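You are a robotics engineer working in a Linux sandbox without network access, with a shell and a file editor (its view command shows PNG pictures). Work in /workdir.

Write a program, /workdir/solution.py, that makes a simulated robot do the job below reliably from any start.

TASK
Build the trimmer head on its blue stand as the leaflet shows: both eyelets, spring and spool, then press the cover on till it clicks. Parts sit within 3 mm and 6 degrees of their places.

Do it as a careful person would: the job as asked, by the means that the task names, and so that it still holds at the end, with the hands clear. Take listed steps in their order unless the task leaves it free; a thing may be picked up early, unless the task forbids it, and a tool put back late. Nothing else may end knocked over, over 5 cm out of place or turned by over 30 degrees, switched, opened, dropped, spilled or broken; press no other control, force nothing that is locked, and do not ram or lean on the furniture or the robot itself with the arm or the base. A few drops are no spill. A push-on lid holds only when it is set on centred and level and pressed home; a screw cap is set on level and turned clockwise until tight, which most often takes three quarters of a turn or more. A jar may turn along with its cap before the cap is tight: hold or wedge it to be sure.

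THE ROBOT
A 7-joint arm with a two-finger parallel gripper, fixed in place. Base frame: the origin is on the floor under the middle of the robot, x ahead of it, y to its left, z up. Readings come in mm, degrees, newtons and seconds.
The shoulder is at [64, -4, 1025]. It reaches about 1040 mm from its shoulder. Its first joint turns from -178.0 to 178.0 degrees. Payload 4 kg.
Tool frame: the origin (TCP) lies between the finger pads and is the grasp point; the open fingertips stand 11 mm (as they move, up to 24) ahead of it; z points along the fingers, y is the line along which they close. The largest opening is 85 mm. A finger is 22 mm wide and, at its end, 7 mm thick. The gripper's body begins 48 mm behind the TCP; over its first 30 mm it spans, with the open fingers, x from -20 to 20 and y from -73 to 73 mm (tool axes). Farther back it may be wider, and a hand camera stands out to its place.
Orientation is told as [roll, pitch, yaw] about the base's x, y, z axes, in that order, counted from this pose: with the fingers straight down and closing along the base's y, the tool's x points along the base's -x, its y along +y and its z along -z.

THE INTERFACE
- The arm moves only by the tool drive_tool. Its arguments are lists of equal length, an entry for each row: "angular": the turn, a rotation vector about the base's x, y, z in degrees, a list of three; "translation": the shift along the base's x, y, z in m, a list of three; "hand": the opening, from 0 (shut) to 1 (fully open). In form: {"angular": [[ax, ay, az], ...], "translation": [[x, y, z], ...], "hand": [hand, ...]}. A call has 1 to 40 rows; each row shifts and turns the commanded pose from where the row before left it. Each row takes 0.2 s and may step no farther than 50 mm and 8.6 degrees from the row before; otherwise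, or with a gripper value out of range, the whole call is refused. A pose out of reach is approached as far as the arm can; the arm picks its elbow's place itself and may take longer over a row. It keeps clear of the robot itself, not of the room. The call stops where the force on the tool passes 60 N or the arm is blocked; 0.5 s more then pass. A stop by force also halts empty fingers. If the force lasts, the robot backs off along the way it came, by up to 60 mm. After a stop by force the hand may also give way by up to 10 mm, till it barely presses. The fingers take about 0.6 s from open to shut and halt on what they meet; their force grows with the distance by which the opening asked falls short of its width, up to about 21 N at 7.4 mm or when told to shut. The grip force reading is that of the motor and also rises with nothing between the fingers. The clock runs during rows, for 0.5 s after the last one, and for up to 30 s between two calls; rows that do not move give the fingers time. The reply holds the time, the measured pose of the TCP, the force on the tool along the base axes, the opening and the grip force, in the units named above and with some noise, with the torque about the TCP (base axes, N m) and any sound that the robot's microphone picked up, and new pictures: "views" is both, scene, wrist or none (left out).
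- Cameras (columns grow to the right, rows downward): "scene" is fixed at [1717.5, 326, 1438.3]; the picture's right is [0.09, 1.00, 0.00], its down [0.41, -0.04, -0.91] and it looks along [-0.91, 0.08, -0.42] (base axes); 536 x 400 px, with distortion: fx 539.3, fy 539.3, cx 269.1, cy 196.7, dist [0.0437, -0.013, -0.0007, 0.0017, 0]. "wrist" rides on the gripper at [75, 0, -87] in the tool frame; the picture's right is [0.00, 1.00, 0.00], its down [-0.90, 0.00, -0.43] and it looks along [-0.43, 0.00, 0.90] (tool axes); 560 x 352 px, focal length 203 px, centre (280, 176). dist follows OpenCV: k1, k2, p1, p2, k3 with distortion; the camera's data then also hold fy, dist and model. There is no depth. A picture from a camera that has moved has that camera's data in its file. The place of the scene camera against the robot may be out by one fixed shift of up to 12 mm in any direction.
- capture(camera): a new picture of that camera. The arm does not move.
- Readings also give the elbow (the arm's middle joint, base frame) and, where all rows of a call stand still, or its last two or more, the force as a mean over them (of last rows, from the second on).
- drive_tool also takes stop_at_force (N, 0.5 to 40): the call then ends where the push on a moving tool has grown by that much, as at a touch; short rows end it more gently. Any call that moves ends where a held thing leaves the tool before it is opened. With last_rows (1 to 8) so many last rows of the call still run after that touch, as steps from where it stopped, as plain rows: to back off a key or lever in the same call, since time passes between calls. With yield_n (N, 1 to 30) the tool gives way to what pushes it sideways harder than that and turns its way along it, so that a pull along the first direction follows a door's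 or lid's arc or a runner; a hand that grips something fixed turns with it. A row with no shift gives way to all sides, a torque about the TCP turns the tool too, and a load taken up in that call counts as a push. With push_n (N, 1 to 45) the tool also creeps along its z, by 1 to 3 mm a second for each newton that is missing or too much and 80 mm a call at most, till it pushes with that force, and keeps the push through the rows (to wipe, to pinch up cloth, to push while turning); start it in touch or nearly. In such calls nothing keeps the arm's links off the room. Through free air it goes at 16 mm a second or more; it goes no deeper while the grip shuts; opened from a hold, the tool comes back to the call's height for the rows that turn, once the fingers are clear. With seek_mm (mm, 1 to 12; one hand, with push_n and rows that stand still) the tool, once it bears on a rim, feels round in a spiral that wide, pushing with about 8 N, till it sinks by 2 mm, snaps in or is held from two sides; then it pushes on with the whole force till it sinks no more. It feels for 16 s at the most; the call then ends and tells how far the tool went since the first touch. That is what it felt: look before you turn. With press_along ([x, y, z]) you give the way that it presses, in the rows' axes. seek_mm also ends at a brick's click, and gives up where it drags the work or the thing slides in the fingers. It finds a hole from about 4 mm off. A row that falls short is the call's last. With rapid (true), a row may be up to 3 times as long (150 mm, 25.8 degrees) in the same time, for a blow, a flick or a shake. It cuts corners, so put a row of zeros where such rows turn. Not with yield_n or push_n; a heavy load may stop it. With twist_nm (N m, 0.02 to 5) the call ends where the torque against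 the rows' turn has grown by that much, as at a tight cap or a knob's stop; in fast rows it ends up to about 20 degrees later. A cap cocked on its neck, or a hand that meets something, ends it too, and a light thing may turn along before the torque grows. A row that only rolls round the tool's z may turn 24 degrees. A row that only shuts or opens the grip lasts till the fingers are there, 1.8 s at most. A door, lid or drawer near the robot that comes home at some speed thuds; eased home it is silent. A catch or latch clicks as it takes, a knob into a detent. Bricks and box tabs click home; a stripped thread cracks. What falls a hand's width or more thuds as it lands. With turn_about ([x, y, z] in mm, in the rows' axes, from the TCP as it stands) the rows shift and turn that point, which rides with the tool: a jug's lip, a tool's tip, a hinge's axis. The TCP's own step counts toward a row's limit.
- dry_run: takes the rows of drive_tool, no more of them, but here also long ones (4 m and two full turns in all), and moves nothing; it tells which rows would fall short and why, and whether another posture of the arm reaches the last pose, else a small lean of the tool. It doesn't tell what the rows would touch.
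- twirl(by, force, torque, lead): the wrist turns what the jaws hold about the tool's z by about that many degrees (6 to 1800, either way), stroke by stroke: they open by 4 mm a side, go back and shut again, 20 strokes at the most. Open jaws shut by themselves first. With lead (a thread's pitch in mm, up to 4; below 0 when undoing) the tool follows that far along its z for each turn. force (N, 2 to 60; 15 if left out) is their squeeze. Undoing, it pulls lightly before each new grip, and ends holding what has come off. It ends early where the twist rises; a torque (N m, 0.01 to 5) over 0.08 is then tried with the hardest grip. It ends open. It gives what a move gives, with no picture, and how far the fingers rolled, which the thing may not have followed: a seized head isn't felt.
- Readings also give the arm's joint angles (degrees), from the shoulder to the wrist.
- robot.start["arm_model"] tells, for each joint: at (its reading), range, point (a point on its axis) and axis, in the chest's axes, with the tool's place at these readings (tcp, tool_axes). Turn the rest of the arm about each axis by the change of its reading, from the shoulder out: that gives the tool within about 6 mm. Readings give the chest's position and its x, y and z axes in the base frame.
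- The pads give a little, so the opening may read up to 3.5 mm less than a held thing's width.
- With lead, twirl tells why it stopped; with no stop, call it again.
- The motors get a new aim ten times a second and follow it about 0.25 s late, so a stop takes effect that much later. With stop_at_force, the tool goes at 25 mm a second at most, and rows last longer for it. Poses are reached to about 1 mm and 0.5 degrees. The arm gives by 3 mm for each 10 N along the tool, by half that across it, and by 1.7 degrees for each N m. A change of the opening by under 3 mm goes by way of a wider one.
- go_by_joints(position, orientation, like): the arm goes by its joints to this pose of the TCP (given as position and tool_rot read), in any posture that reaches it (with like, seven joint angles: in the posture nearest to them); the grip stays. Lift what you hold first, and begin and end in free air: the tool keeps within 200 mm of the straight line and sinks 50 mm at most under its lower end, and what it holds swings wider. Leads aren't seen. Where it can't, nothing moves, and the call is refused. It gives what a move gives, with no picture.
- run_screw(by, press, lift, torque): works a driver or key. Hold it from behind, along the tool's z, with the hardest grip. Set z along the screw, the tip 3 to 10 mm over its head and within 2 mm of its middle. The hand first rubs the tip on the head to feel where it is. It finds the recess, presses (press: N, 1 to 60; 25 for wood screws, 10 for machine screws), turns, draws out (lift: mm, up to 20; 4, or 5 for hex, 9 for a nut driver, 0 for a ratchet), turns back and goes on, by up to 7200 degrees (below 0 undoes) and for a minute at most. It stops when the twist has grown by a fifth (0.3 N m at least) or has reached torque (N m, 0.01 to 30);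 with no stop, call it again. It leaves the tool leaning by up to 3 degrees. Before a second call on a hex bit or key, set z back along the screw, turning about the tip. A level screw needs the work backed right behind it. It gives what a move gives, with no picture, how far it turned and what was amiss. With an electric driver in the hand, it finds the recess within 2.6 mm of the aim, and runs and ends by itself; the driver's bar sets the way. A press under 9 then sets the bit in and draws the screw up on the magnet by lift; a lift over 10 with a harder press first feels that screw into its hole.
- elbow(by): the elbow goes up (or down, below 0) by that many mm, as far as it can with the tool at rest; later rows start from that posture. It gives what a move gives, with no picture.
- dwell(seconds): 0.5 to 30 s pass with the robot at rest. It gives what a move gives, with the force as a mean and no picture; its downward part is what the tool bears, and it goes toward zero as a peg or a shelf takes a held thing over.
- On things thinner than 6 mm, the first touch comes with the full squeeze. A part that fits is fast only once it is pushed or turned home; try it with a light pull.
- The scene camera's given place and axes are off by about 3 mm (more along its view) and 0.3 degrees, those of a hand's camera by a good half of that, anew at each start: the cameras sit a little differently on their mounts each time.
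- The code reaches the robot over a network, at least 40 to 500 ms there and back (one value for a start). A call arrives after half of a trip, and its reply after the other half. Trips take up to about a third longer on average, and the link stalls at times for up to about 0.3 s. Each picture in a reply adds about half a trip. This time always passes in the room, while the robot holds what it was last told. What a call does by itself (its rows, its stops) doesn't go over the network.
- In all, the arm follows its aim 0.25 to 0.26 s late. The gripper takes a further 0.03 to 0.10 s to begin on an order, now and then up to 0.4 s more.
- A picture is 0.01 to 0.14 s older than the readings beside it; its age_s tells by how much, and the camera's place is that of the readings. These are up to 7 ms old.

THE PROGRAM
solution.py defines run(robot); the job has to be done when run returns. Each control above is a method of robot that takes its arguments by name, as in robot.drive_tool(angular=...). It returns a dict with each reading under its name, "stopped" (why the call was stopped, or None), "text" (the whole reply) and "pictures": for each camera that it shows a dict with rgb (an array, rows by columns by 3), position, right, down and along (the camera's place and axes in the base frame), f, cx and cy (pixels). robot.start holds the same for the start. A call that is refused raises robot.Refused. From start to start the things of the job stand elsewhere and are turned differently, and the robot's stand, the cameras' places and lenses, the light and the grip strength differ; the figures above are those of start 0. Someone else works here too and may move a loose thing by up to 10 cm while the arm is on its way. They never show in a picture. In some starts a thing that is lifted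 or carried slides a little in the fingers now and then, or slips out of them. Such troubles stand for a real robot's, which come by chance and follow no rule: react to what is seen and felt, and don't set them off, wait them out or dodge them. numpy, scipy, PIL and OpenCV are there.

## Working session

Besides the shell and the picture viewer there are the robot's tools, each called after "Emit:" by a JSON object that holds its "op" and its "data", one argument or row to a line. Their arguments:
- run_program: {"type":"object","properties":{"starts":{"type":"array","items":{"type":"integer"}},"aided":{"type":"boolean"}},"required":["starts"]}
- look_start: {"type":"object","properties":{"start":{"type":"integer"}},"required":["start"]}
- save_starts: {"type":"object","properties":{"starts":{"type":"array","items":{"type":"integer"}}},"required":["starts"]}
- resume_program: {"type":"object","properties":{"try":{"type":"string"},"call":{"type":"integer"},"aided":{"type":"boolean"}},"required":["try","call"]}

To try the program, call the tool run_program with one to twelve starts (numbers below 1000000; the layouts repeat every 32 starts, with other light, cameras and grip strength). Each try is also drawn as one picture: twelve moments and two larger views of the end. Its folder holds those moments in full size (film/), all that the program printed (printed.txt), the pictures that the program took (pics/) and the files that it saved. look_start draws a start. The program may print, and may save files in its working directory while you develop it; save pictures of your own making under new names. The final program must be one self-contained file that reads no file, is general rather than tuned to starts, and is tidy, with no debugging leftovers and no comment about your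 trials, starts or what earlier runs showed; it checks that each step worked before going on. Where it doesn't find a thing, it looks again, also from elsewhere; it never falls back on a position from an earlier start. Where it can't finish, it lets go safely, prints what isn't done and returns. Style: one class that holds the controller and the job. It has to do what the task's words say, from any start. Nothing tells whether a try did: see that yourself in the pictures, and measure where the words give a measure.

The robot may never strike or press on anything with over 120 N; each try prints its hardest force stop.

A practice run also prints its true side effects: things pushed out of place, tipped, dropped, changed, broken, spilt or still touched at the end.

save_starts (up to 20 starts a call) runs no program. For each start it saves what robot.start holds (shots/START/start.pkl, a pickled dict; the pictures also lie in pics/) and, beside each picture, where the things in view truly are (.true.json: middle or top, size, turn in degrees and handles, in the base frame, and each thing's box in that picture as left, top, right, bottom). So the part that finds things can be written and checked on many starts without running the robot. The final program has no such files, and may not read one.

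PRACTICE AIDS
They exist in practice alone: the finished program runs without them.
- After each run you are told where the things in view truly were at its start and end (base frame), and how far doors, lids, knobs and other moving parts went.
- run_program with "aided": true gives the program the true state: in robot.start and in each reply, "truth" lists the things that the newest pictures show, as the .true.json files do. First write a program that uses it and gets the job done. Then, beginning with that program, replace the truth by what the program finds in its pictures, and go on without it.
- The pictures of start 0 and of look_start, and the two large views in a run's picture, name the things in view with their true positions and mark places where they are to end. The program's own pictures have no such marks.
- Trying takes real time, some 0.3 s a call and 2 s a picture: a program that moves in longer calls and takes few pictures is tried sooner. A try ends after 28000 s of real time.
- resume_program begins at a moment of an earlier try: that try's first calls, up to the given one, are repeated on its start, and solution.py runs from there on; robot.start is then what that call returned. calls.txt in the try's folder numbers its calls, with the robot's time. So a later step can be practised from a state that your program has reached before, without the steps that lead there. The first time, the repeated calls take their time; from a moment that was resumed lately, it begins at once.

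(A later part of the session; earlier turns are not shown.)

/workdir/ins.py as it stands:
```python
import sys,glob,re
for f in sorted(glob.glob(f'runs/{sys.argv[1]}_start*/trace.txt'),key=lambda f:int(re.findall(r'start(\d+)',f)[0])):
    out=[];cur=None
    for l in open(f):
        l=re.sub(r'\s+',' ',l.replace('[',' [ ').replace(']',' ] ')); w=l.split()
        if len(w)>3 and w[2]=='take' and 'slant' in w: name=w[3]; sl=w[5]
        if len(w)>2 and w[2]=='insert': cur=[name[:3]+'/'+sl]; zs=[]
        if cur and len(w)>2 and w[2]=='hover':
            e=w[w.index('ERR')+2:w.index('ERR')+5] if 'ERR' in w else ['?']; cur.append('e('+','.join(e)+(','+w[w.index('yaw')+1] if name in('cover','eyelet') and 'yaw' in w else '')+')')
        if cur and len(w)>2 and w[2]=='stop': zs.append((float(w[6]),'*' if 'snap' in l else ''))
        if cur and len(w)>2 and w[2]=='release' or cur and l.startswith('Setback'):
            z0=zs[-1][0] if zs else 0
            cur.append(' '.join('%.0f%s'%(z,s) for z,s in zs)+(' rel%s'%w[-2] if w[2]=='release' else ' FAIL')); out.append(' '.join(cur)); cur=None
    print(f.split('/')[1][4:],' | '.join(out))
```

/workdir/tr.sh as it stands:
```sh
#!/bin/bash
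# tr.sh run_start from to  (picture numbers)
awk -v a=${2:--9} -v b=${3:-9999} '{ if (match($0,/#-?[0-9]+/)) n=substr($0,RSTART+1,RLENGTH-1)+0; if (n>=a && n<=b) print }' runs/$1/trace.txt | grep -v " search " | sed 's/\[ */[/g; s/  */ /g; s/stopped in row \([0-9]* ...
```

Emit:
{"op": "run_program", "data": {
  "starts": [3,7,8,14,33,34,37,41,42,45,47,38],
  "aided": true
}}

```text
start 3: the program ran to its end; ended at 433 s after 268 calls; force stops 0; side effects: none; picture: runs/014_start3/film.png
truly, at the start (base frame, mm): trimmer head stand middle [525.0, 367.0, 846.0], turned 140.0 degrees; line eyelet middle [896.0, 126.0, 809.0], turned -55.0 degrees; line eyelet middle [689.0, 329.0, 809.0], turned -79.0 degrees; feed spring middle [560.0, 191.0, 815.0], turned -136.0 degrees; line spool middle [701.0, 215.0, 835.0], turned 44.0 degrees; head cover middle [750.0, 29.0, 821.0], turned -112.0 degrees
truly, at the end (base frame, mm): trimmer head stand middle [525.0, 367.0, 846.0], turned 140.0 degrees; line eyelet middle [486.0, 401.0, 873.0], turned -40.0 degrees; line spool middle [525.0, 367.0, 881.0], turned 64.0 degrees; head cover middle [525.0, 367.0, 885.0], turned -40.0 degrees; filing kit lid middle [763.0, 406.0, 826.0], turned to -0.0 degrees (shut 0.0, open 120.0); file handle middle [749.0, 451.0, 814.0], turned -48.0 degrees; filing kit pack middle [764.0, 406.0, 808.0], turned -47.0 degrees; round file middle [800.0, 430.0, 812.0], turned 133.0 degrees; depth gauge middle [802.0, 358.0, 805.0], turned -45.0 degrees; round file middle [806.0, 435.0, 812.0], turned 133.0 degrees; blue head parts tray middle [702.0, 153.0, 810.0], turned -44.0 degrees; flat file middle [815.0, 436.0, 817.0], turned -47.0 degrees; left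 guide roller middle [815.0, 386.0, 809.0], turned to -36000.0 degrees (shut -36000.0, open 36000.0); roller guide middle [825.0, 376.0, 808.0], turned -47.0 degrees; right guide roller middle [834.0, 365.0, 809.0], turned to -36000.0 degrees (shut -36000.0, open 36000.0); trimmer head leaflet middle [252.0, 603.0, 933.0], turned -45.0 degrees
truly, parts that move: filing kit lid turns from 0 (shut) to 120 (open) degrees: -0 at the start, -0 to -0 on the way, -0 at the end; left guide roller turns from -36000 (shut) to 36000 (open) degrees: -36000 at the start, -36000 to -36000 on the way, -36000 at the end; right guide roller turns from -36000 (shut) to 36000 (open) degrees: -36000 at the start, -36000 to -36000 on the way, -36000 at the end
Setback: the cover slipped out of the fingers. done 6 calls 268 pics 64 real 493

start 7: the program ran to its end; ended at 1327 s after 609 calls; force stops 0; side effects: none; picture: runs/014_start7/film.png
truly, at the start (base frame, mm): trimmer head stand middle [555.0, 319.0, 846.0], turned 132.0 degrees; line eyelet middle [442.0, 279.0, 809.0], turned 174.0 degrees; line eyelet middle [496.0, 154.0, 809.0], turned -154.0 degrees; feed spring middle [747.0, -24.0, 815.0], turned 56.0 degrees; line spool middle [713.0, 152.0, 835.0], turned 138.0 degrees; head cover middle [821.0, 64.0, 823.0], turned -153.0 degrees; blue head parts tray middle [713.0, 99.0, 810.0], turned -49.0 degrees
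truly, at the end (base frame, mm): trimmer head stand middle [555.0, 319.0, 846.0], turned 132.0 degrees; line eyelet middle [520.0, 358.0, 873.0], turned -48.0 degrees; line eyelet middle [590.0, 281.0, 873.0], turned -48.0 degrees; feed spring middle [747.0, -24.0, 815.0], turned 56.0 degrees; line spool middle [713.0, 152.0, 835.0], turned 138.0 degrees; head cover middle [821.0, 64.0, 823.0], turned -153.0 degrees; filing kit lid middle [763.0, 335.0, 826.0], turned to -0.0 degrees (shut 0.0, open 120.0); file handle middle [749.0, 380.0, 814.0], turned -48.0 degrees; filing kit pack middle [764.0, 335.0, 808.0], turned -47.0 degrees; blue head parts tray middle [713.0, 99.0, 810.0], turned -49.0 degrees; depth gauge middle [802.0, 287.0, 805.0], turned -45.0 degrees; round file middle [800.0, 359.0, 812.0], turned 133.0 degrees; round file middle [806.0, 365.0, 812.0], turned 133.0 degrees; left guide roller middle [815.0, 315.0, 809.0], turned to -36000.0 degrees (shut -36000.0, open 36000.0); flat file middle [816.0, 365.0, 817.0], turned -47.0 degrees; roller guide middle [825.0, 305.0, 808.0], turned -47.0 degrees
truly, parts that move: filing kit lid turns from 0 (shut) to 120 (open) degrees: -0 at the start, -0 to -0 on the way, -0 at the end; left guide roller turns from -36000 (shut) to 36000 (open) degrees: -36000 at the start, -36000 to -36000 on the way, -36000 at the end; right guide roller turns from -36000 (shut) to 36000 (open) degrees: -36000 at the start, -36000 to -36000 on the way, -36000 at the end
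GAVE UP
Setback: the spring is nowhere to be seen. Setback: the housing is not in sight. Setback: the housing is not in sight. Setback: the housing is not in sight. Setback: the spring is nowhere to be seen. Setback: the housing is not in sight. done 3 calls 609 pics 230 real 1313

start 8: the program ran to its end; ended at 382 s after 236 calls; force stops 0; side effects: none; picture: runs/014_start8/film.png
truly, at the start (base frame, mm): trimmer head stand middle [440.0, 422.0, 846.0], turned 135.0 degrees; line eyelet middle [646.0, 199.0, 813.0], turned 118.0 degrees; line eyelet middle [342.0, 378.0, 809.0], turned -115.0 degrees; feed spring middle [615.0, 73.0, 815.0], turned -23.0 degrees; line spool middle [578.0, 228.0, 835.0], turned -39.0 degrees; head cover middle [749.0, -10.0, 818.0], turned -52.0 degrees; trimmer head leaflet middle [170.0, 612.0, 933.0], turned -48.0 degrees; blue head parts tray middle [627.0, 158.0, 810.0], turned -39.0 degrees; filing kit lid middle [693.0, 406.0, 826.0], turned to -0.0 degrees (shut 0.0, open 120.0); file handle middle [678.0, 450.0, 814.0], turned -48.0 degrees
truly, at the end (base frame, mm): trimmer head stand middle [440.0, 422.0, 846.0], turned 135.0 degrees; line eyelet middle [477.0, 385.0, 873.0], turned 135.0 degrees; line spool middle [440.0, 422.0, 881.0], turned -25.0 degrees; head cover middle [440.0, 422.0, 885.0], turned -44.0 degrees; file handle middle [678.0, 450.0, 814.0], turned -48.0 degrees; filing kit lid middle [693.0, 406.0, 826.0], turned to -0.0 degrees (shut 0.0, open 120.0); filing kit pack middle [693.0, 406.0, 808.0], turned -48.0 degrees; round file middle [729.0, 430.0, 812.0], turned 133.0 degrees; flat file middle [745.0, 436.0, 817.0], turned -48.0 degrees; trimmer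 head leaflet middle [170.0, 612.0, 933.0], turned -48.0 degrees; depth gauge middle [732.0, 357.0, 805.0], turned -45.0 degrees; left guide roller middle [745.0, 386.0, 809.0], turned to -36000.0 degrees (shut -36000.0, open 36000.0); roller guide middle [754.0, 375.0, 808.0], turned -48.0 degrees; right guide roller middle [764.0, 365.0, 809.0], turned to -36000.0 degrees (shut -36000.0, open 36000.0); blue head parts tray middle [627.0, 158.0, 810.0], turned -39.0 degrees; tuning screwdriver middle [355.0, 750.0, 803.0], turned -50.0 degrees
truly, parts that move: filing kit lid turns from 0 (shut) to 120 (open) degrees: -0 at the start, -0 to -0 on the way, -0 at the end; left guide roller turns from -36000 (shut) to 36000 (open) degrees: -36000 at the start, -36000 to -36000 on the way, -36000 at the end; right guide roller turns from -36000 (shut) to 36000 (open) degrees: -36000 at the start, -36000 to -36000 on the way, -36000 at the end
 done 6 calls 236 pics 50 real 471

start 14: the program ran to its end; ended at 705 s after 347 calls; force stops 0; side effects: head cover on the floor; picture: runs/014_start14/film.png
truly, at the start (base frame, mm): trimmer head stand middle [510.0, 237.0, 846.0], turned -38.0 degrees; line eyelet middle [662.0, 218.0, 809.0], turned 101.0 degrees; line eyelet middle [599.0, -23.0, 809.0], turned 74.0 degrees; feed spring middle [623.0, 187.0, 811.0], turned -95.0 degrees; line spool middle [710.0, 84.0, 835.0], turned 83.0 degrees; head cover middle [860.0, 42.0, 820.0], turned -44.0 degrees; blue head parts tray middle [721.0, 25.0, 810.0], turned -45.0 degrees; filing kit lid middle [763.0, 264.0, 826.0], turned to -0.0 degrees (shut 0.0, open 120.0); file handle middle [749.0, 309.0, 814.0], turned -48.0 degrees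; filing kit pack middle [764.0, 265.0, 808.0], turned -47.0 degrees; depth gauge middle [803.0, 216.0, 805.0], turned -45.0 degrees; round file middle [800.0, 289.0, 812.0], turned 133.0 degrees; left guide roller middle [815.0, 244.0, 809.0], turned to -36000.0 degrees (shut -36000.0, open 36000.0); round file middle [806.0, 294.0, 812.0], turned 133.0 degrees; roller guide middle [825.0, 234.0, 808.0], turned -47.0 degrees; flat file middle [816.0, 295.0, 817.0], turned -47.0 degrees
truly, at the end (base frame, mm): trimmer head stand middle [510.0, 237.0, 846.0], turned -38.0 degrees; line eyelet middle [550.0, 205.0, 873.0], turned 142.0 degrees; line eyelet middle [469.0, 269.0, 873.0], turned 142.0 degrees; line spool middle [510.0, 237.0, 881.0], turned 105.0 degrees; trimmer head leaflet middle [238.0, 507.0, 933.0], turned -39.0 degrees
truly, parts that move: filing kit lid turns from 0 (shut) to 120 (open) degrees: -0 at the start, -0 to -0 on the way, -0 at the end; left guide roller turns from -36000 (shut) to 36000 (open) degrees: -36000 at the start, -36000 to -36000 on the way, -36000 at the end; right guide roller turns from -36000 (shut) to 36000 (open) degrees: -36000 at the start, -36000 to -36000 on the way, -36000 at the end
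GAVE UP
Setback: the cover slipped out of the fingers. Setback: the arm was stopped on its way. Setback: the housing is not in sight. Setback: the housing is not in sight. Setback: the housing is not in sight. Setback: the housing is not in sight. done 5 calls 347 pics 96 real 784

start 33: the program ran to its end; ended at 732 s after 438 calls; force stops 0; side effects: none; picture: runs/014_start33/film.png
truly, at the start (base frame, mm): trimmer head stand middle [370.0, 366.0, 846.0], turned 34.0 degrees; line eyelet middle [530.0, 100.0, 809.0], turned -83.0 degrees; line eyelet middle [622.0, 70.0, 813.0], turned 40.0 degrees; feed spring middle [424.0, 215.0, 811.0], turned 103.0 degrees; line spool middle [530.0, 225.0, 835.0], turned -35.0 degrees; head cover middle [735.0, 159.0, 822.0], turned 107.0 degrees; trimmer head leaflet middle [126.0, 687.0, 933.0], turned -37.0 degrees
truly, at the end (base frame, mm): trimmer head stand middle [370.0, 366.0, 846.0], turned 34.0 degrees; line eyelet middle [327.0, 337.0, 873.0], turned 34.0 degrees; line eyelet middle [413.0, 395.0, 873.0], turned -146.0 degrees; line spool middle [371.0, 366.0, 881.0], turned -23.0 degrees; head cover middle [370.0, 366.0, 885.0], turned -146.0 degrees; filing kit lid middle [657.0, 441.0, 826.0], turned to -0.0 degrees (shut 0.0, open 120.0); blue head parts tray middle [604.0, 202.0, 810.0], turned -45.0 degrees; file handle middle [643.0, 486.0, 814.0], turned -48.0 degrees; filing kit pack middle [657.0, 441.0, 808.0], turned -47.0 degrees; depth gauge middle [696.0, 393.0, 805.0], turned -45.0 degrees; round file middle [694.0, 465.0, 812.0], turned 133.0 degrees; round file middle [700.0, 471.0, 812.0], turned 133.0 degrees; flat file middle [709.0, 472.0, 817.0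], turned -47.0 degrees; trimmer head leaflet middle [126.0, 687.0, 933.0], turned -37.0 degrees
truly, parts that move: filing kit lid turns from 0 (shut) to 120 (open) degrees: -0 at the start, -0 to -0 on the way, -0 at the end; left guide roller turns from -36000 (shut) to 36000 (open) degrees: -36000 at the start, -36000 to -36000 on the way, -36000 at the end; right guide roller turns from -36000 (shut) to 36000 (open) degrees: -36000 at the start, -36000 to -36000 on the way, -36000 at the end
Setback: the cover does not go in. Setback: the cover does not go in. While putting the part back, the cover slipped out of the fingers. done 6 calls 438 pics 66 real 933

start 34: the program ran to its end; ended at 624 s after 309 calls; force stops 0; side effects: none; picture: runs/014_start34/film.png
truly, at the start (base frame, mm): trimmer head stand middle [454.0, 398.0, 846.0], turned -139.0 degrees; line eyelet middle [520.0, 481.0, 809.0], turned 75.0 degrees; line eyelet middle [728.0, 293.0, 809.0], turned -66.0 degrees; feed spring middle [630.0, 201.0, 815.0], turned 71.0 degrees; line spool middle [612.0, 290.0, 835.0], turned -47.0 degrees; head cover middle [720.0, 170.0, 824.0], turned -47.0 degrees; trimmer head leaflet middle [245.0, 668.0, 933.0], turned -47.0 degrees
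truly, at the end (base frame, mm): trimmer head stand middle [454.0, 398.0, 846.0], turned -139.0 degrees; line eyelet middle [492.0, 432.0, 873.0], turned 41.0 degrees; line eyelet middle [414.0, 364.0, 873.0], turned 41.0 degrees; feed spring middle [630.0, 201.0, 815.0], turned 71.0 degrees; line spool middle [612.0, 290.0, 835.0], turned -47.0 degrees; head cover middle [720.0, 170.0, 824.0], turned -47.0 degrees; trimmer head leaflet middle [242.0, 670.0, 933.0], turned -46.0 degrees; file handle middle [714.0, 486.0, 814.0], turned -48.0 degrees; filing kit lid middle [728.0, 441.0, 826.0], turned to -0.0 degrees (shut 0.0, open 120.0); blue head parts tray middle [649.0, 214.0, 810.0], turned -47.0 degrees; filing kit pack middle [728.0, 442.0, 808.0], turned -47.0 degrees; round file middle [765.0, 465.0, 812.0], turned 133.0 degrees; round file middle [770.0, 471.0, 812.0], turned 133.0 degrees; depth gauge middle [767.0, 393.0, 805.0], turned -45.0 degrees; flat file middle [780.0, 472.0, 817.0], turned -47.0 degrees; tuning screwdriver middle [390.0, 786.0, 803.0], turned -50.0 degrees
truly, parts that move: filing kit lid turns from 0 (shut) to 120 (open) degrees: -0 at the start, -0 to -0 on the way, -0 at the end; left guide roller turns from -36000 (shut) to 36000 (open) degrees: -36000 at the start, -36000 to -36000 on the way, -36000 at the end; right guide roller turns from -36000 (shut) to 36000 (open) degrees: -36000 at the start, -36000 to -36000 on the way, -36000 at the end
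GAVE UP
Setback: the fingers did not close on the eyelet. Setback: the housing is not in sight. Setback: the housing is not in sight. Setback: the camera cannot get there. Setback: the camera cannot get there. Setback: the housing is not in sight. done 3 calls 309 pics 106 real 671

start 37: the program ran to its end; ended at 531 s after 307 calls; force stops 0; side effects: none; picture: runs/014_start37/film.png
truly, at the start (base frame, mm): trimmer head stand middle [561.0, 307.0, 846.0], turned 138.0 degrees; line eyelet middle [703.0, 256.0, 809.0], turned -141.0 degrees; line eyelet middle [617.0, 207.0, 809.0], turned -173.0 degrees; feed spring middle [921.0, 48.0, 811.0], turned -66.0 degrees; line spool middle [722.0, 115.0, 835.0], turned -77.0 degrees; head cover middle [815.0, -6.0, 823.0], turned -35.0 degrees; blue head parts tray middle [737.0, 56.0, 810.0], turned -45.0 degrees
truly, at the end (base frame, mm): trimmer head stand middle [559.0, 306.0, 846.0], turned 137.0 degrees; line eyelet middle [521.0, 341.0, 873.0], turned -43.0 degrees; line eyelet middle [597.0, 271.0, 873.0], turned 137.0 degrees; line spool middle [560.0, 306.0, 881.0], turned -66.0 degrees; head cover middle [559.0, 306.0, 885.0], turned -44.0 degrees; trimmer head leaflet middle [301.0, 525.0, 933.0], turned -42.0 degrees
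truly, parts that move: filing kit lid turns from 0 (shut) to 120 (open) degrees: -0 at the start, -0 to -0 on the way, -0 at the end; left guide roller turns from -36000 (shut) to 36000 (open) degrees: -36000 at the start, -36000 to -36000 on the way, -36000 at the end; right guide roller turns from -36000 (shut) to 36000 (open) degrees: -36000 at the start, -36000 to -36000 on the way, -36000 at the end
GAVE UP
Setback: the cover slipped out of the fingers. Setback: the arm was stopped on its way. Setback: the housing is not in sight. Setback: the housing is not in sight. Setback: the housing is not in sight. Setback: the housing is not in sight. done 5 calls 307 pics 79 real 666

start 41: the program ran to its end; ended at 353 s after 212 calls; force stops 0; side effects: none; picture: runs/014_start41/film.png
truly, at the start (base frame, mm): trimmer head stand middle [469.0, 419.0, 846.0], turned 7.0 degrees; line eyelet middle [502.0, 216.0, 809.0], turned -69.0 degrees; line eyelet middle [564.0, 226.0, 813.0], turned 77.0 degrees; feed spring middle [706.0, 85.0, 815.0], turned 166.0 degrees; line spool middle [620.0, 285.0, 835.0], turned 56.0 degrees; head cover middle [825.0, 131.0, 821.0], turned 44.0 degrees; blue head parts tray middle [678.0, 207.0, 810.0], turned -42.0 degrees
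truly, at the end (base frame, mm): trimmer head stand middle [469.0, 419.0, 846.0], turned 7.0 degrees; line eyelet middle [521.0, 425.0, 873.0], turned 7.0 degrees; line spool middle [469.0, 419.0, 881.0], turned 79.0 degrees; head cover middle [469.0, 419.0, 885.0], turned 7.0 degrees; filing kit lid middle [728.0, 441.0, 826.0], turned to -0.0 degrees (shut 0.0, open 120.0); file handle middle [714.0, 486.0, 814.0], turned -48.0 degrees; filing kit pack middle [728.0, 442.0, 808.0], turned -47.0 degrees; round file middle [765.0, 465.0, 812.0], turned 133.0 degrees; round file middle [770.0, 471.0, 812.0], turned 133.0 degrees; depth gauge middle [767.0, 393.0, 805.0], turned -45.0 degrees; blue head parts tray middle [678.0, 206.0, 810.0], turned -42.0 degrees; flat file middle [780.0, 472.0, 817.0], turned -47.0 degrees; left guide roller middle [780.0, 421.0, 809.0], turned to -36000.0 degrees (shut -36000.0, open 36000.0); roller guide middle [789.0, 411.0, 808.0], turned -47.0 degrees; right guide roller middle [799.0, 401.0, 809.0], turned to -36000.0 degrees (shut -36000.0, open 36000.0); trimmer head leaflet middle [200.0, 693.0, 933.0], turned -52.0 degrees
truly, parts that move: filing kit lid turns from 0 (shut) to 120 (open) degrees: -0 at the start, -0 to -0 on the way, -0 at the end; left guide roller turns from -36000 (shut) to 36000 (open) degrees: -36000 at the start, -36000 to -36000 on the way, -36000 at the end; right guide roller turns from -36000 (shut) to 36000 (open) degrees: -36000 at the start, -36000 to -36000 on the way, -36000 at the end
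 done 6 calls 212 pics 50 real 448

start 42: the program ran to its end; ended at 396 s after 241 calls; force stops 0; side effects: none; picture: runs/014_start42/film.png
truly, at the start (base frame, mm): trimmer head stand middle [485.0, 292.0, 846.0], turned -59.0 degrees; line eyelet middle [410.0, 175.0, 809.0], turned 89.0 degrees; line eyelet middle [681.0, 19.0, 813.0], turned -164.0 degrees; feed spring middle [357.0, 266.0, 811.0], turned 161.0 degrees; line spool middle [668.0, 127.0, 835.0], turned -148.0 degrees; head cover middle [789.0, -46.0, 821.0], turned -70.0 degrees; blue head parts tray middle [675.0, 69.0, 810.0], turned -45.0 degrees
truly, at the end (base frame, mm): trimmer head stand middle [485.0, 292.0, 846.0], turned -59.0 degrees; line eyelet middle [512.0, 247.0, 873.0], turned 121.0 degrees; line eyelet middle [458.0, 337.0, 873.0], turned -59.0 degrees; line spool middle [485.0, 292.0, 881.0], turned -132.0 degrees; head cover middle [485.0, 292.0, 885.0], turned -58.0 degrees; file handle middle [714.0, 345.0, 814.0], turned -48.0 degrees; filing kit lid middle [728.0, 300.0, 826.0], turned to -0.0 degrees (shut 0.0, open 120.0); filing kit pack middle [728.0, 300.0, 808.0], turned -47.0 degrees; round file middle [765.0, 324.0, 812.0], turned 133.0 degrees; round file middle [770.0, 329.0, 812.0], turned 133.0 degrees; flat file middle [780.0, 330.0, 817.0], turned -47.0 degrees; depth gauge middle [767.0, 252.0, 805.0], turned -45.0 degrees; left guide roller middle [780.0, 280.0, 809.0], turned to -36000.0 degrees (shut -36000.0, open 36000.0); blue head parts tray middle [675.0, 69.0, 810.0], turned -45.0 degrees; trimmer head leaflet middle [240.0, 530.0, 933.0], turned -50.0 degrees; roller guide middle [790.0, 269.0, 808.0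], turned -47.0 degrees
truly, parts that move: filing kit lid turns from 0 (shut) to 120 (open) degrees: -0 at the start, -0 to -0 on the way, -0 at the end; left guide roller turns from -36000 (shut) to 36000 (open) degrees: -36000 at the start, -36000 to -36000 on the way, -36000 at the end; right guide roller turns from -36000 (shut) to 36000 (open) degrees: -36000 at the start, -36000 to -36000 on the way, -36000 at the end
 done 6 calls 241 pics 50 real 476

start 45: the program ran to its end; ended at 400 s after 257 calls; force stops 0; side effects: none; picture: runs/014_start45/film.png
truly, at the start (base frame, mm): trimmer head stand middle [490.0, 281.0, 846.0], turned -43.0 degrees; line eyelet middle [701.0, 177.0, 809.0], turned 2.0 degrees; line eyelet middle [574.0, 77.0, 813.0], turned -142.0 degrees; feed spring middle [416.0, 225.0, 811.0], turned 53.0 degrees; line spool middle [631.0, 114.0, 835.0], turned -48.0 degrees; head cover middle [802.0, -35.0, 822.0], turned 68.0 degrees; blue head parts tray middle [668.0, 37.0, 810.0], turned -48.0 degrees; filing kit lid middle [728.0, 299.0, 826.0], turned to -0.0 degrees (shut 0.0, open 120.0); filing kit pack middle [728.0, 300.0, 808.0], turned -48.0 degrees; depth gauge middle [767.0, 251.0, 805.0], turned -45.0 degrees
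truly, at the end (base frame, mm): trimmer head stand middle [489.0, 281.0, 846.0], turned -43.0 degrees; line eyelet middle [451.0, 316.0, 873.0], turned -43.0 degrees; line spool middle [489.0, 281.0, 881.0], turned -31.0 degrees; head cover middle [489.0, 281.0, 885.0], turned 137.0 degrees; filing kit lid middle [728.0, 299.0, 826.0], turned to -0.0 degrees (shut 0.0, open 120.0); file handle middle [714.0, 344.0, 814.0], turned -48.0 degrees; filing kit pack middle [728.0, 300.0, 808.0], turned -48.0 degrees; round file middle [765.0, 324.0, 812.0], turned 133.0 degrees; round file middle [770.0, 329.0, 812.0], turned 132.0 degrees; depth gauge middle [767.0, 251.0, 805.0], turned -45.0 degrees; flat file middle [780.0, 330.0, 817.0], turned -48.0 degrees; left guide roller middle [780.0, 280.0, 809.0], turned to -36000.0 degrees (shut -36000.0, open 36000.0); roller guide middle [790.0, 269.0, 808.0], turned -48.0 degrees; blue head parts tray middle [668.0, 37.0, 810.0], turned -48.0 degrees; right guide roller middle [799.0, 259.0, 809.0], turned to -36000.0 degrees (shut -36000.0, open 36000.0); trimmer head leaflet middle [219.0, 537.0, 933.0], turned -50.0 degrees
truly, parts that move: filing kit lid turns from 0 (shut) to 120 (open) degrees: -0 at the start, -0 to -0 on the way, -0 at the end; left guide roller turns from -36000 (shut) to 36000 (open) degrees: -36000 at the start, -36000 to -36000 on the way, -36000 at the end; right guide roller turns from -36000 (shut) to 36000 (open) degrees: -36000 at the start, -36000 to -36000 on the way, -36000 at the end
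 done 6 calls 257 pics 57 real 461

start 47: the program ran to its end; ended at 473 s after 262 calls; force stops 0; side effects: none; picture: runs/014_start47/film.png
truly, at the start (base frame, mm): trimmer head stand middle [312.0, 529.0, 846.0], turned 28.0 degrees; line eyelet middle [459.0, 217.0, 813.0], turned 34.0 degrees; line eyelet middle [636.0, 337.0, 809.0], turned 101.0 degrees; feed spring middle [413.0, 473.0, 811.0], turned -126.0 degrees; line spool middle [458.0, 361.0, 835.0], turned -49.0 degrees; head cover middle [580.0, 191.0, 821.0], turned -123.0 degrees
truly, at the end (base frame, mm): trimmer head stand middle [312.0, 529.0, 846.0], turned 28.0 degrees; line eyelet middle [267.0, 504.0, 873.0], turned -152.0 degrees; line eyelet middle [358.0, 553.0, 873.0], turned -151.0 degrees; line spool middle [312.0, 528.0, 881.0], turned -21.0 degrees; head cover middle [312.0, 529.0, 885.0], turned -152.0 degrees; filing kit lid middle [551.0, 547.0, 826.0], turned to -0.0 degrees (shut 0.0, open 120.0); file handle middle [537.0, 592.0, 814.0], turned -48.0 degrees; filing kit pack middle [551.0, 548.0, 808.0], turned -47.0 degrees; depth gauge middle [590.0, 499.0, 805.0], turned -45.0 degrees; flat file middle [603.0, 578.0, 817.0], turned -47.0 degrees; blue head parts tray middle [493.0, 283.0, 810.0], turned -49.0 degrees; trimmer head leaflet middle [32.0, 788.0, 933.0], turned -42.0 degrees; flange nut middle [661.0, 379.0, 804.0], turned -45.0 degrees; tuning screwdriver middle [213.0, 892.0, 803.0], turned -50.0 degrees
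truly, parts that move: filing kit lid turns from 0 (shut) to 120 (open) degrees: -0 at the start, -0 to -0 on the way, -0 at the end; right guide roller turns from -36000 (shut) to 36000 (open) degrees: -36000 at the start, -36000 to -36000 on the way, -36000 at the end; left guide roller turns from -36000 (shut) to 36000 (open) degrees: -36000 at the start, -36000 to -36000 on the way, -36000 at the end
 done 6 calls 262 pics 55 real 520

start 38: the program ran to its end; ended at 386 s after 222 calls; force stops 0; side effects: none; picture: runs/014_start38/film.png
truly, at the start (base frame, mm): trimmer head stand middle [378.0, 296.0, 846.0], turned 2.0 degrees; line eyelet middle [457.0, 421.0, 809.0], turned -81.0 degrees; line eyelet middle [495.0, 348.0, 809.0], turned -105.0 degrees; feed spring middle [571.0, 13.0, 811.0], turned 84.0 degrees; line spool middle [563.0, 206.0, 835.0], turned -45.0 degrees; head cover middle [725.0, 110.0, 821.0], turned 106.0 degrees; trimmer head leaflet middle [175.0, 558.0, 933.0], turned -44.0 degrees
truly, at the end (base frame, mm): trimmer head stand middle [378.0, 296.0, 846.0], turned 2.0 degrees; line eyelet middle [430.0, 299.0, 873.0], turned 2.0 degrees; line spool middle [378.0, 296.0, 881.0], turned -13.0 degrees; head cover middle [378.0, 296.0, 885.0], turned -178.0 degrees; filing kit lid middle [657.0, 370.0, 826.0], turned to -0.0 degrees (shut 0.0, open 120.0); file handle middle [643.0, 415.0, 814.0], turned -48.0 degrees; blue head parts tray middle [605.0, 131.0, 810.0], turned -45.0 degrees; trimmer head leaflet middle [175.0, 558.0, 933.0], turned -44.0 degrees; filing kit pack middle [657.0, 371.0, 808.0], turned -47.0 degrees; depth gauge middle [696.0, 322.0, 805.0], turned -45.0 degrees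; round file middle [694.0, 395.0, 812.0], turned 133.0 degrees; round file middle [700.0, 400.0, 812.0], turned 133.0 degrees; left guide roller middle [709.0, 350.0, 809.0], turned to -36000.0 degrees (shut -36000.0, open 36000.0); flat file middle [709.0, 401.0, 817.0], turned -47.0 degrees; roller guide middle [719.0, 340.0, 808.0], turned -47.0 degrees; right guide roller middle [728.0, 330.0, 809.0], turned to -36000.0 degrees (shut -36000.0, open 36000.0)
truly, parts that move: filing kit lid turns from 0 (shut) to 120 (open) degrees: -0 at the start, -0 to -0 on the way, -0 at the end; left guide roller turns from -36000 (shut) to 36000 (open) degrees: -36000 at the start, -36000 to -36000 on the way, -36000 at the end; right guide roller turns from -36000 (shut) to 36000 (open) degrees: -36000 at the start, -36000 to -36000 on the way, -36000 at the end
 done 6 calls 222 pics 50 real 443
```

```bash
cd /workdir && python ins.py 014; for s in 3 14 37; do echo == $s; ./tr.sh 014_start$s | grep -B6 -A5 -m1 "LOST" | grep -v tabs| cut -c1-150; done
```

```text
start3 eye/0 e(-0.6,-0.5,-1.,-0.2)  rel-0.6 | eye/0 e(-0.1,0.2,-1.7,-0.5) 914 896 rel-0.9 | spr/0 e(-0.7,-0.5,-0.5)  rel-17.9 | spo/0 e(-0.2,1.7,-0.9) 910 rel28.7 | cov/8 e(-0.6,0.9,0.3,-0.5) 912* 912 912 rel21.1
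start7 eye/0 e(-0.,0.1,-0.1,0.5) 910 896 rel-0.5 | eye/10 e(-1.,-0.7,-0.5,0.6) 914 912 915 897 rel-0.8
start8 eye/0 e(0.3,1.,-0.,0.3)  rel-0.9 | eye/0 e(0.9,0.9,-0.1,-0.2) 896 rel-0.4 | spr/0 e(-0.1,-0.5,-2.)  rel-17.3 | spo/0 e(1.3,0.7,-1.1) 921 910 rel28.3 | cov/0 e(0.8,0.4,1.,-2.1) 912* 912 912 rel21.3
start14 eye/0 e(0.1,0.4,0.5,-0.3) 914 914 914 896 rel-0.2 | eye/0 e(1.5,1.3,0.8,0.2) 915 915 897 rel0.5 | spr/0 e(1.6,0.7,1.2) 877 rel-14.2 | spo/0 e(1.2,-0.5,-1.4) 910 rel28. | cov/24 e(0.7,-0.1,0.3,0.0)  FAIL
start33 eye/0 e(0.4,-0.5,-0.4,-0.2) 898 rel-1.3 | eye/0 e(0.4,-0.9,0.,0.0) 911 896 rel-0.7 | spr/0 e(-0.1,-0.3,2.6) 878 878 rel-13.3 | spo/0 e(-0.2,1.3,0.3) 911 rel28.9 | cov/8 e(1.2,1.6,5.2,-0.3) 930 928 932 932 932 935 932 934 933 934 933 934 934 FAIL | cov/8 e(1.2,1.3,8.1,0.6) 927 931 934 936 936 938 935 937 936 937 936 937 936 FAIL | cov/0 e(-0.6,0.3,1.1,-0.0) 911* 911 911 rel21.
start34 eye/8 e(0.7,-0.3,1.1,-0.4) 898 rel0.4 | eye/8 e(-0.1,-0.6,0.6,0.1) 898 rel0.2
start37 eye/0 e(-0.4,-0.5,0.3,-0.4) 896 rel-0.5 | eye/0 e(0.7,0.4,0.7,-0.3) 896 rel-0.3 | spr/32 e(-1.3,-0.7,2.7) 879 879 rel-13. | spo/0 e(-0.4,-0.6,-0.9) 910 rel28.4 | cov/8 e(-0.3,-0.4,0.6,-0.4) 918* 918 919 918* 920 918* 921 919* 921 919* FAIL
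start38 eye/0 e(-0.5,-0.1,-0.5,-0.1) 913 896 rel0.2 | eye/0 e(-0.7,-0.,-0.8,-0.2) 909 894 rel-1.1 | spr/0 e(0.6,1.,1.1) 877 877 rel-13.2 | spo/0 e(0.7,1.4,-1.5) 909 rel28.4 | cov/0 e(0.8,1.3,-0.3,-0.3) 912* 912 912 rel21.1
start41 eye/0 e(-0.,1.1,1.4,-0.5) 912 897 rel0.4 | eye/0 e(0.4,0.6,-0.7,0.3) 916 898 rel-1.5 | spr/0 e(-0.,0.5,-1.3)  rel-16.4 | spo/0 e(1.3,0.1,-0.2) 927 914 911 rel28.9 | cov/16 e(1.2,0.1,0.7,0.4) 914* 914 914 rel20.8
start42 eye/0 e(0.8,0.3,0.6,-0.0) 896 rel-0.4 | eye/0 e(-1.3,-0.9,-0.6,0.5) 915 898 rel-1.2 | spr/0 e(-0.1,0.7,2.5) 878 878 rel-13.6 | spo/0 e(1.4,0.8,-0.1) 910 rel28.6 | cov/8 e(1.1,0.3,1.,-1.8) 913* 913 913 rel21.1
start45 eye/0 e(0.2,0.4,-0.2,-0.1) 896 rel-1. | eye/0 e(-0.8,-0.3,-0.1,-0.1) 896 rel-0.4 | spr/8 e(-1.2,-0.6,2.3) 879 879 rel-13. | spo/0 e(-1.5,0.4,-0.4) 917 910 rel28.5 | cov/16 e(-1.8,-0.1,0.4,0.4) 913* 913 913 rel20.9
start47 eye/0 e(0.1,0.3,-0.6,0.4) 897 rel-0.2 | eye/0 e(-0.,0.7,-0.5,-0.4) 916 917 899 rel0. | spr/0 e(0.8,0.8,1.8) 878 878 rel-13. | spo/0 e(1.9,1.,-1.) 911 rel28.6 | cov/0 e(1.6,-0.2,-0.2,-0.3) 911* 911 911 rel21.5
== 3
Done: spool.
#49 c202 inspect cover sup 0.93 [749.6 28.5 838.7] y0.0 t5.1 ERR [-0.5 1.1 -0.2] yaw -68.0 tilt5
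#54 c212 take cover slant 0 turn 105 d12 True [749.7 28.7 838.5] y68.4 t5.1 ERR [-0.5 1.3 -0.4] yaw 0.4 tilt5
#55 c215 last cover 0.93 [749.7 28.7 838.5]
#55 c226 LOST [750.1 28.3 885.5] F [0.7, 0.7, 0.8] w 0.0 stopped in row 3: the held thing left the tool; the commanded pose is now the measured one
Setback: the cover slipped out of the fingers.
#56 c228 inspect cover sup 0.93 [757.7 18.7 838.1] y0.0 t2.3 ERR [-1. 1. 0.1] yaw -64.0 tilt2
#61 c238 take cover slant 8 turn 105 d12 True [757.7 18.7 838. ] y64.5 t2.4 ERR [-1. 1. -0.] yaw 0.5 tilt2
== 14
#48 c239 held w 55.9 [3.8 0. 12.7] [861.2 41.9 838.1] y-44.0 t2.5 ERR [1.6 0.4 -34.9] yaw -0.0 tilt4
#48 c239 insert
#49 c244 check_hover cover sup 0.96 [510.8 236. 940.2] y-38.0 t3.3 ERR [0.7 -0.1 0.3] yaw 0.0 tilt3
#49 c244 check_hover housing sup 0.30 [510.9 236.6 882.3] y-38.0 t0.0 ERR [0.9 -0.4 0.3] yaw 0.0 tilt0
#49 c244 hover w 55.9 [2.1 0.6 15.9] [510.8 236. 940.2] y-38.0 t3.3 ERR [0.7 -0.1 0.3] yaw 0.0 tilt3
#50 c248 inspect housing sup 0.88 [510.9 236.6 882.3] y-38.0 t0.0 ERR [0.9 -0.4 0.3] yaw 0.0 tilt0
#50 c250 LOST [434.4 152.8 1031. ] F [0.2, 0.3, -0.3] w 0.1 heard: thud, thud | stopped in row 14: the held thing left the tool; the commanded pose is
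Setback: the cover slipped out of the fingers.
#50 c251 stop [434.9 153. 1030.3] F [0.2, -0.7, -1.2] w 0.1 stopped in row 1: the held thing left the tool; the commanded pose is now the measured one
Setback: the arm was stopped on its way.
#51 c253 inspect cover sup 0.11 [435. 151.8 835.1] y-0.0 t2.8 ERR [217.7 297.2 777.1] yaw -42.0 tilt26
#51 c253 look_round
== 37
#49 c230 heard [557.5 306. 920.9] F [1.0, -3.6, -4.0] w 56.4 heard: pop
#49 c231 stop [557.6 306.1 920.9] F [0.2, -0.5, 0.0] w 56.4 touch r3
#49 c232 stop [557. 305.6 918.6] F [0.0, -0.1, 0.9] w 56.4 heard: snap | touch r6
#49 c234 heard [558.1 306. 924.2] F [0.8, -2.4, -1.5] w 56.8 heard: pop
#49 c242 stop [556.5 306.1 921.1] F [1.9, -2.1, -1.1] w 57.4 touch r3
#49 c243 stop [556.2 305.6 919.4] F [0.1, -4.2, -1.5] w 57.4 heard: snap | touch r5
#49 c246 LOST [556.2 310.1 937.4] F [-1.4, -2.1, 9.2] w 0.0 stopped in row 3: the held thing left the tool; the commanded pose is now the measured one
Setback: the cover slipped out of the fingers.
#49 c247 stop [555.9 316.8 937.2] F [0.4, 0.8, -0.1] w 0.0 touch r2
Setback: the arm was stopped on its way.
#50 c250 inspect cover sup 0.00 [535.2 289.1 827.3] y0.0 t0.0 ERR [-23.8 -16.9 -75.7] yaw 44.0 tilt0
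#50 c250 look_round
```

```bash
cd /workdir && ./tr.sh 014_start33 40 | grep -v "tabs\|touch\|inspect hous" | cut -c1-150 | sed -n '/Done: spool/,$p' | head -32; ./tr.sh 014_start37 47 49 | grep -v tabs | head -14 | cut -c1-150; grep -h "hover w" runs/01[34]*/trace.txt | awk '$5>50' | sed 's/\[ */[/g; s/  */ /g' | cut -d' ' -f6-9 | tr '\n' ' '
```

```text
Done: spool.
#42 c183 inspect cover sup 0.65 [735.9 155.8 840.7] y0.0 t4.0 ERR [-0.4 -2. 0.8] yaw 73.0 tilt8
#47 c193 take cover slant 8 turn -165 d12 True [736.6 157. 840.8] y-73.9 t4.8 ERR [0.2 -1.6 0.9] yaw -0.9 tilt8
#48 c196 last cover 0.73 [735.6 158. 836.8]
#48 c208 held w 55.9 [1.7 0. 9.2] [736.8 156.7 839.8] y-74.0 t5.4 ERR [0.1 -1.6 -37.1] yaw -1.0 tilt8
#48 c208 insert
#49 c212 check_hover cover sup 0.46 [367.1 365.2 942.1] y33.7 t3.1 ERR [-0.7 0.6 2.1] yaw -0.3 tilt11
#49 c212 check_hover housing sup 0.75 [369.5 366.2 882.7] y34.0 t0.0 ERR [-0.5 0.2 0.7] yaw -0.0 tilt0
#49 c212 hover w 55.9 [1.7 0. 9.2] [368.2 365.6 945.2] y33.7 t0.1 ERR [1.2 1.6 5.2] yaw -0.3 tilt11
Setback: the cover does not go in.
#49 c286 set_down
#49 c291 release [737.3 156.6 844.9] y-73.8 t5.1 ERR [1.8 -1.5 5. ] yaw -1.8 tilt8 F [-0.2, 0.5, -0.4] rel [187.8 -379.4 -37.8]
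#50 c295 inspect cover sup 0.70 [736.2 155.4 839.4] y-74.0 t7.8 ERR [0.8 -2.4 -0.4] yaw -1.0 tilt8
#55 c305 take cover slant 8 turn -165 d12 True [735.4 156. 840.7] y-73.3 t5.0 ERR [0.8 -2.2 0.8] yaw -0.3 tilt8
#56 c308 last cover 0.72 [734.4 157. 836.7]
#56 c318 held w 56.0 [1.9 0. 9.4] [734.8 156.2 838.7] y-73.3 t5.4 ERR [0.1 -1.1 -38.3] yaw -0.3 tilt8
#56 c318 insert
#57 c322 check_hover cover sup 0.37 [371.1 366.7 947.7] y33.6 t1.1 ERR [3. 0.4 9.7] yaw 0.6 tilt8
#57 c322 check_hover housing sup 0.75 [369.5 366.2 882.7] y34.0 t0.0 ERR [-0.5 0.2 0.7] yaw -0.0 tilt0
#57 c322 hover w 56.0 [1.9 0. 9.4] [369.3 367.4 946.1] y33.6 t0.4 ERR [1.2 1.3 8.1] yaw 0.6 tilt8
Setback: the cover does not go in.
#57 c398 set_down
#57 c400 LOST [503.5 276.4 990. ] F [0.1, -2.7, -0.2] w 0.0 heard: thud | stopped in row 9: the held thing left the tool; the commanded pose is now th
While putting the part back, the cover slipped out of the fingers.
#58 c402 inspect cover sup 0.96 [503.8 291.2 838.5] y0.0 t2.4 ERR [-1.1 0.4 0.6] yaw -11.0 tilt2
#63 c414 take cover slant 0 turn -165 d12 True [503.9 291.2 838.9] y11.0 t2.3 ERR [-1. 0.5 0.9] yaw -0.0 tilt2
#64 c417 last cover 0.94 [503.9 291.2 838.9]
#64 c423 held w 55.9 [-0. 0. 7.6] [503.9 291.2 838.6] y11.0 t2.3 ERR [-1.1 -0.6 -37.4] yaw -0.0 tilt2
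#64 c423 insert
#65 c428 check_hover cover sup 0.96 [368.4 367.3 945.1] y34.0 t0.1 ERR [-0.6 0.3 1.1] yaw -0.0 tilt0
#65 c428 check_hover housing sup 0.71 [369.5 366.2 882.7] y34.0 t0.0 ERR [-0.5 0.2 0.7] yaw -0.0 tilt0
#65 c428 hover w 55.9 [0.4 -1.2 7.5] [368.4 367.3 945.1] y34.0 t0.1 ERR [-0.6 0.3 1.1] yaw -0.0 tilt0
#47 c183 take cover slant 8 turn -135 d12 True [813.6 -6.2 840.8] y-35.5 t4.1 ERR [-0.4 -1. -0.2] yaw -0.5 tilt4
#48 c186 last cover 0.93 [813.6 -6.2 840.8]
#48 c191 held w 56.1 [1.1 0. 10.2] [813.5 -6.3 840.7] y-35.5 t4.3 ERR [-0.4 -0. -38.2] yaw -0.5 tilt4
#48 c191 insert
#49 c195 check_hover cover sup 0.93 [560.7 303.7 942.6] y-41.4 t0.4 ERR [-0.3 -0.4 0.6] yaw -0.4 tilt0
#49 c195 check_hover housing sup 0.75 [559.8 305.7 882.3] y-41.4 t0.0 ERR [-1.2 -1.3 0.3] yaw 0.6 tilt0
#49 c195 hover w 56.1 [1.4 0.8 10.2] [560.7 303.7 942.6] y-41.4 t0.4 ERR [-0.3 -0.4 0.6] yaw -0.4 tilt0
#49 c204 stop [558.1 306.2 918. ] F [2.6, 1.5, -1.1] w 56.1 heard: snap | touch r13
#49 c205 stop [558. 306.2 917.9] F [2.0, 0.5, 0.2] w 56.1 touch r6
#49 c208 heard [556.3 304.1 925.5] F [1.7, -2.6, -0.8] w 56.1 heard: pop
#49 c215 stop [557.1 305.3 919.4] F [-0.6, -1.0, -0.4] w 56.1 touch r3
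#49 c216 stop [557.2 305. 917.8] F [-0.1, -1.0, 0.9] w 56.1 heard: snap | touch r6
#49 c218 heard [558.2 306.7 923.9] F [1.3, -1.4, -1.8] w 56.1 heard: pop
#49 c226 stop [556.7 305.3 919.5] F [0.5, -2.9, 1.0] w 56.6 touch r3
56.1 [0.9 -0.5 11.6] 56.3 [1.1 -0.1 9.9] 58.2 [1.5 -0.1 9.5] 57.8 [1.9 -1. 9.8] 55.9 [-0.1 -0.5 7.7] 56.0 [0.9 0.7 14.9] 57.1 [-0.6 0.8 11.9] 56.0 [-2.2 0.8 13.2] 56.0 [-2. 1.2 13. 57.5 [0.7 0.9 10.9] 58.0 [0.5 0.7 10.8] 58.0 [2.6 -1. 11.5] 57.5 [0.8 -0.8 9.6] 56.3 [-1.5 0.9 7.5] 55.9 [2.1 0.6 15.9] 55.8 [2.5 -0.7 9.7] 55.9 [1.7 0. 9.2] 56.0 [1.9 0. 9.4] 55.9 [0.4 -1.2 7.5] 56.1 [1.4 0.8 10.2] 56.1 [1.5 -0.6 9. 56.1 [2.8 -0. 11.3] 56.6 [1.3 -0.4 10. 56.2 [2.8 -0.8 11. 56.0 [0.3 0.1 7.8] 56.3 [0. 0.2 7.9] 
```

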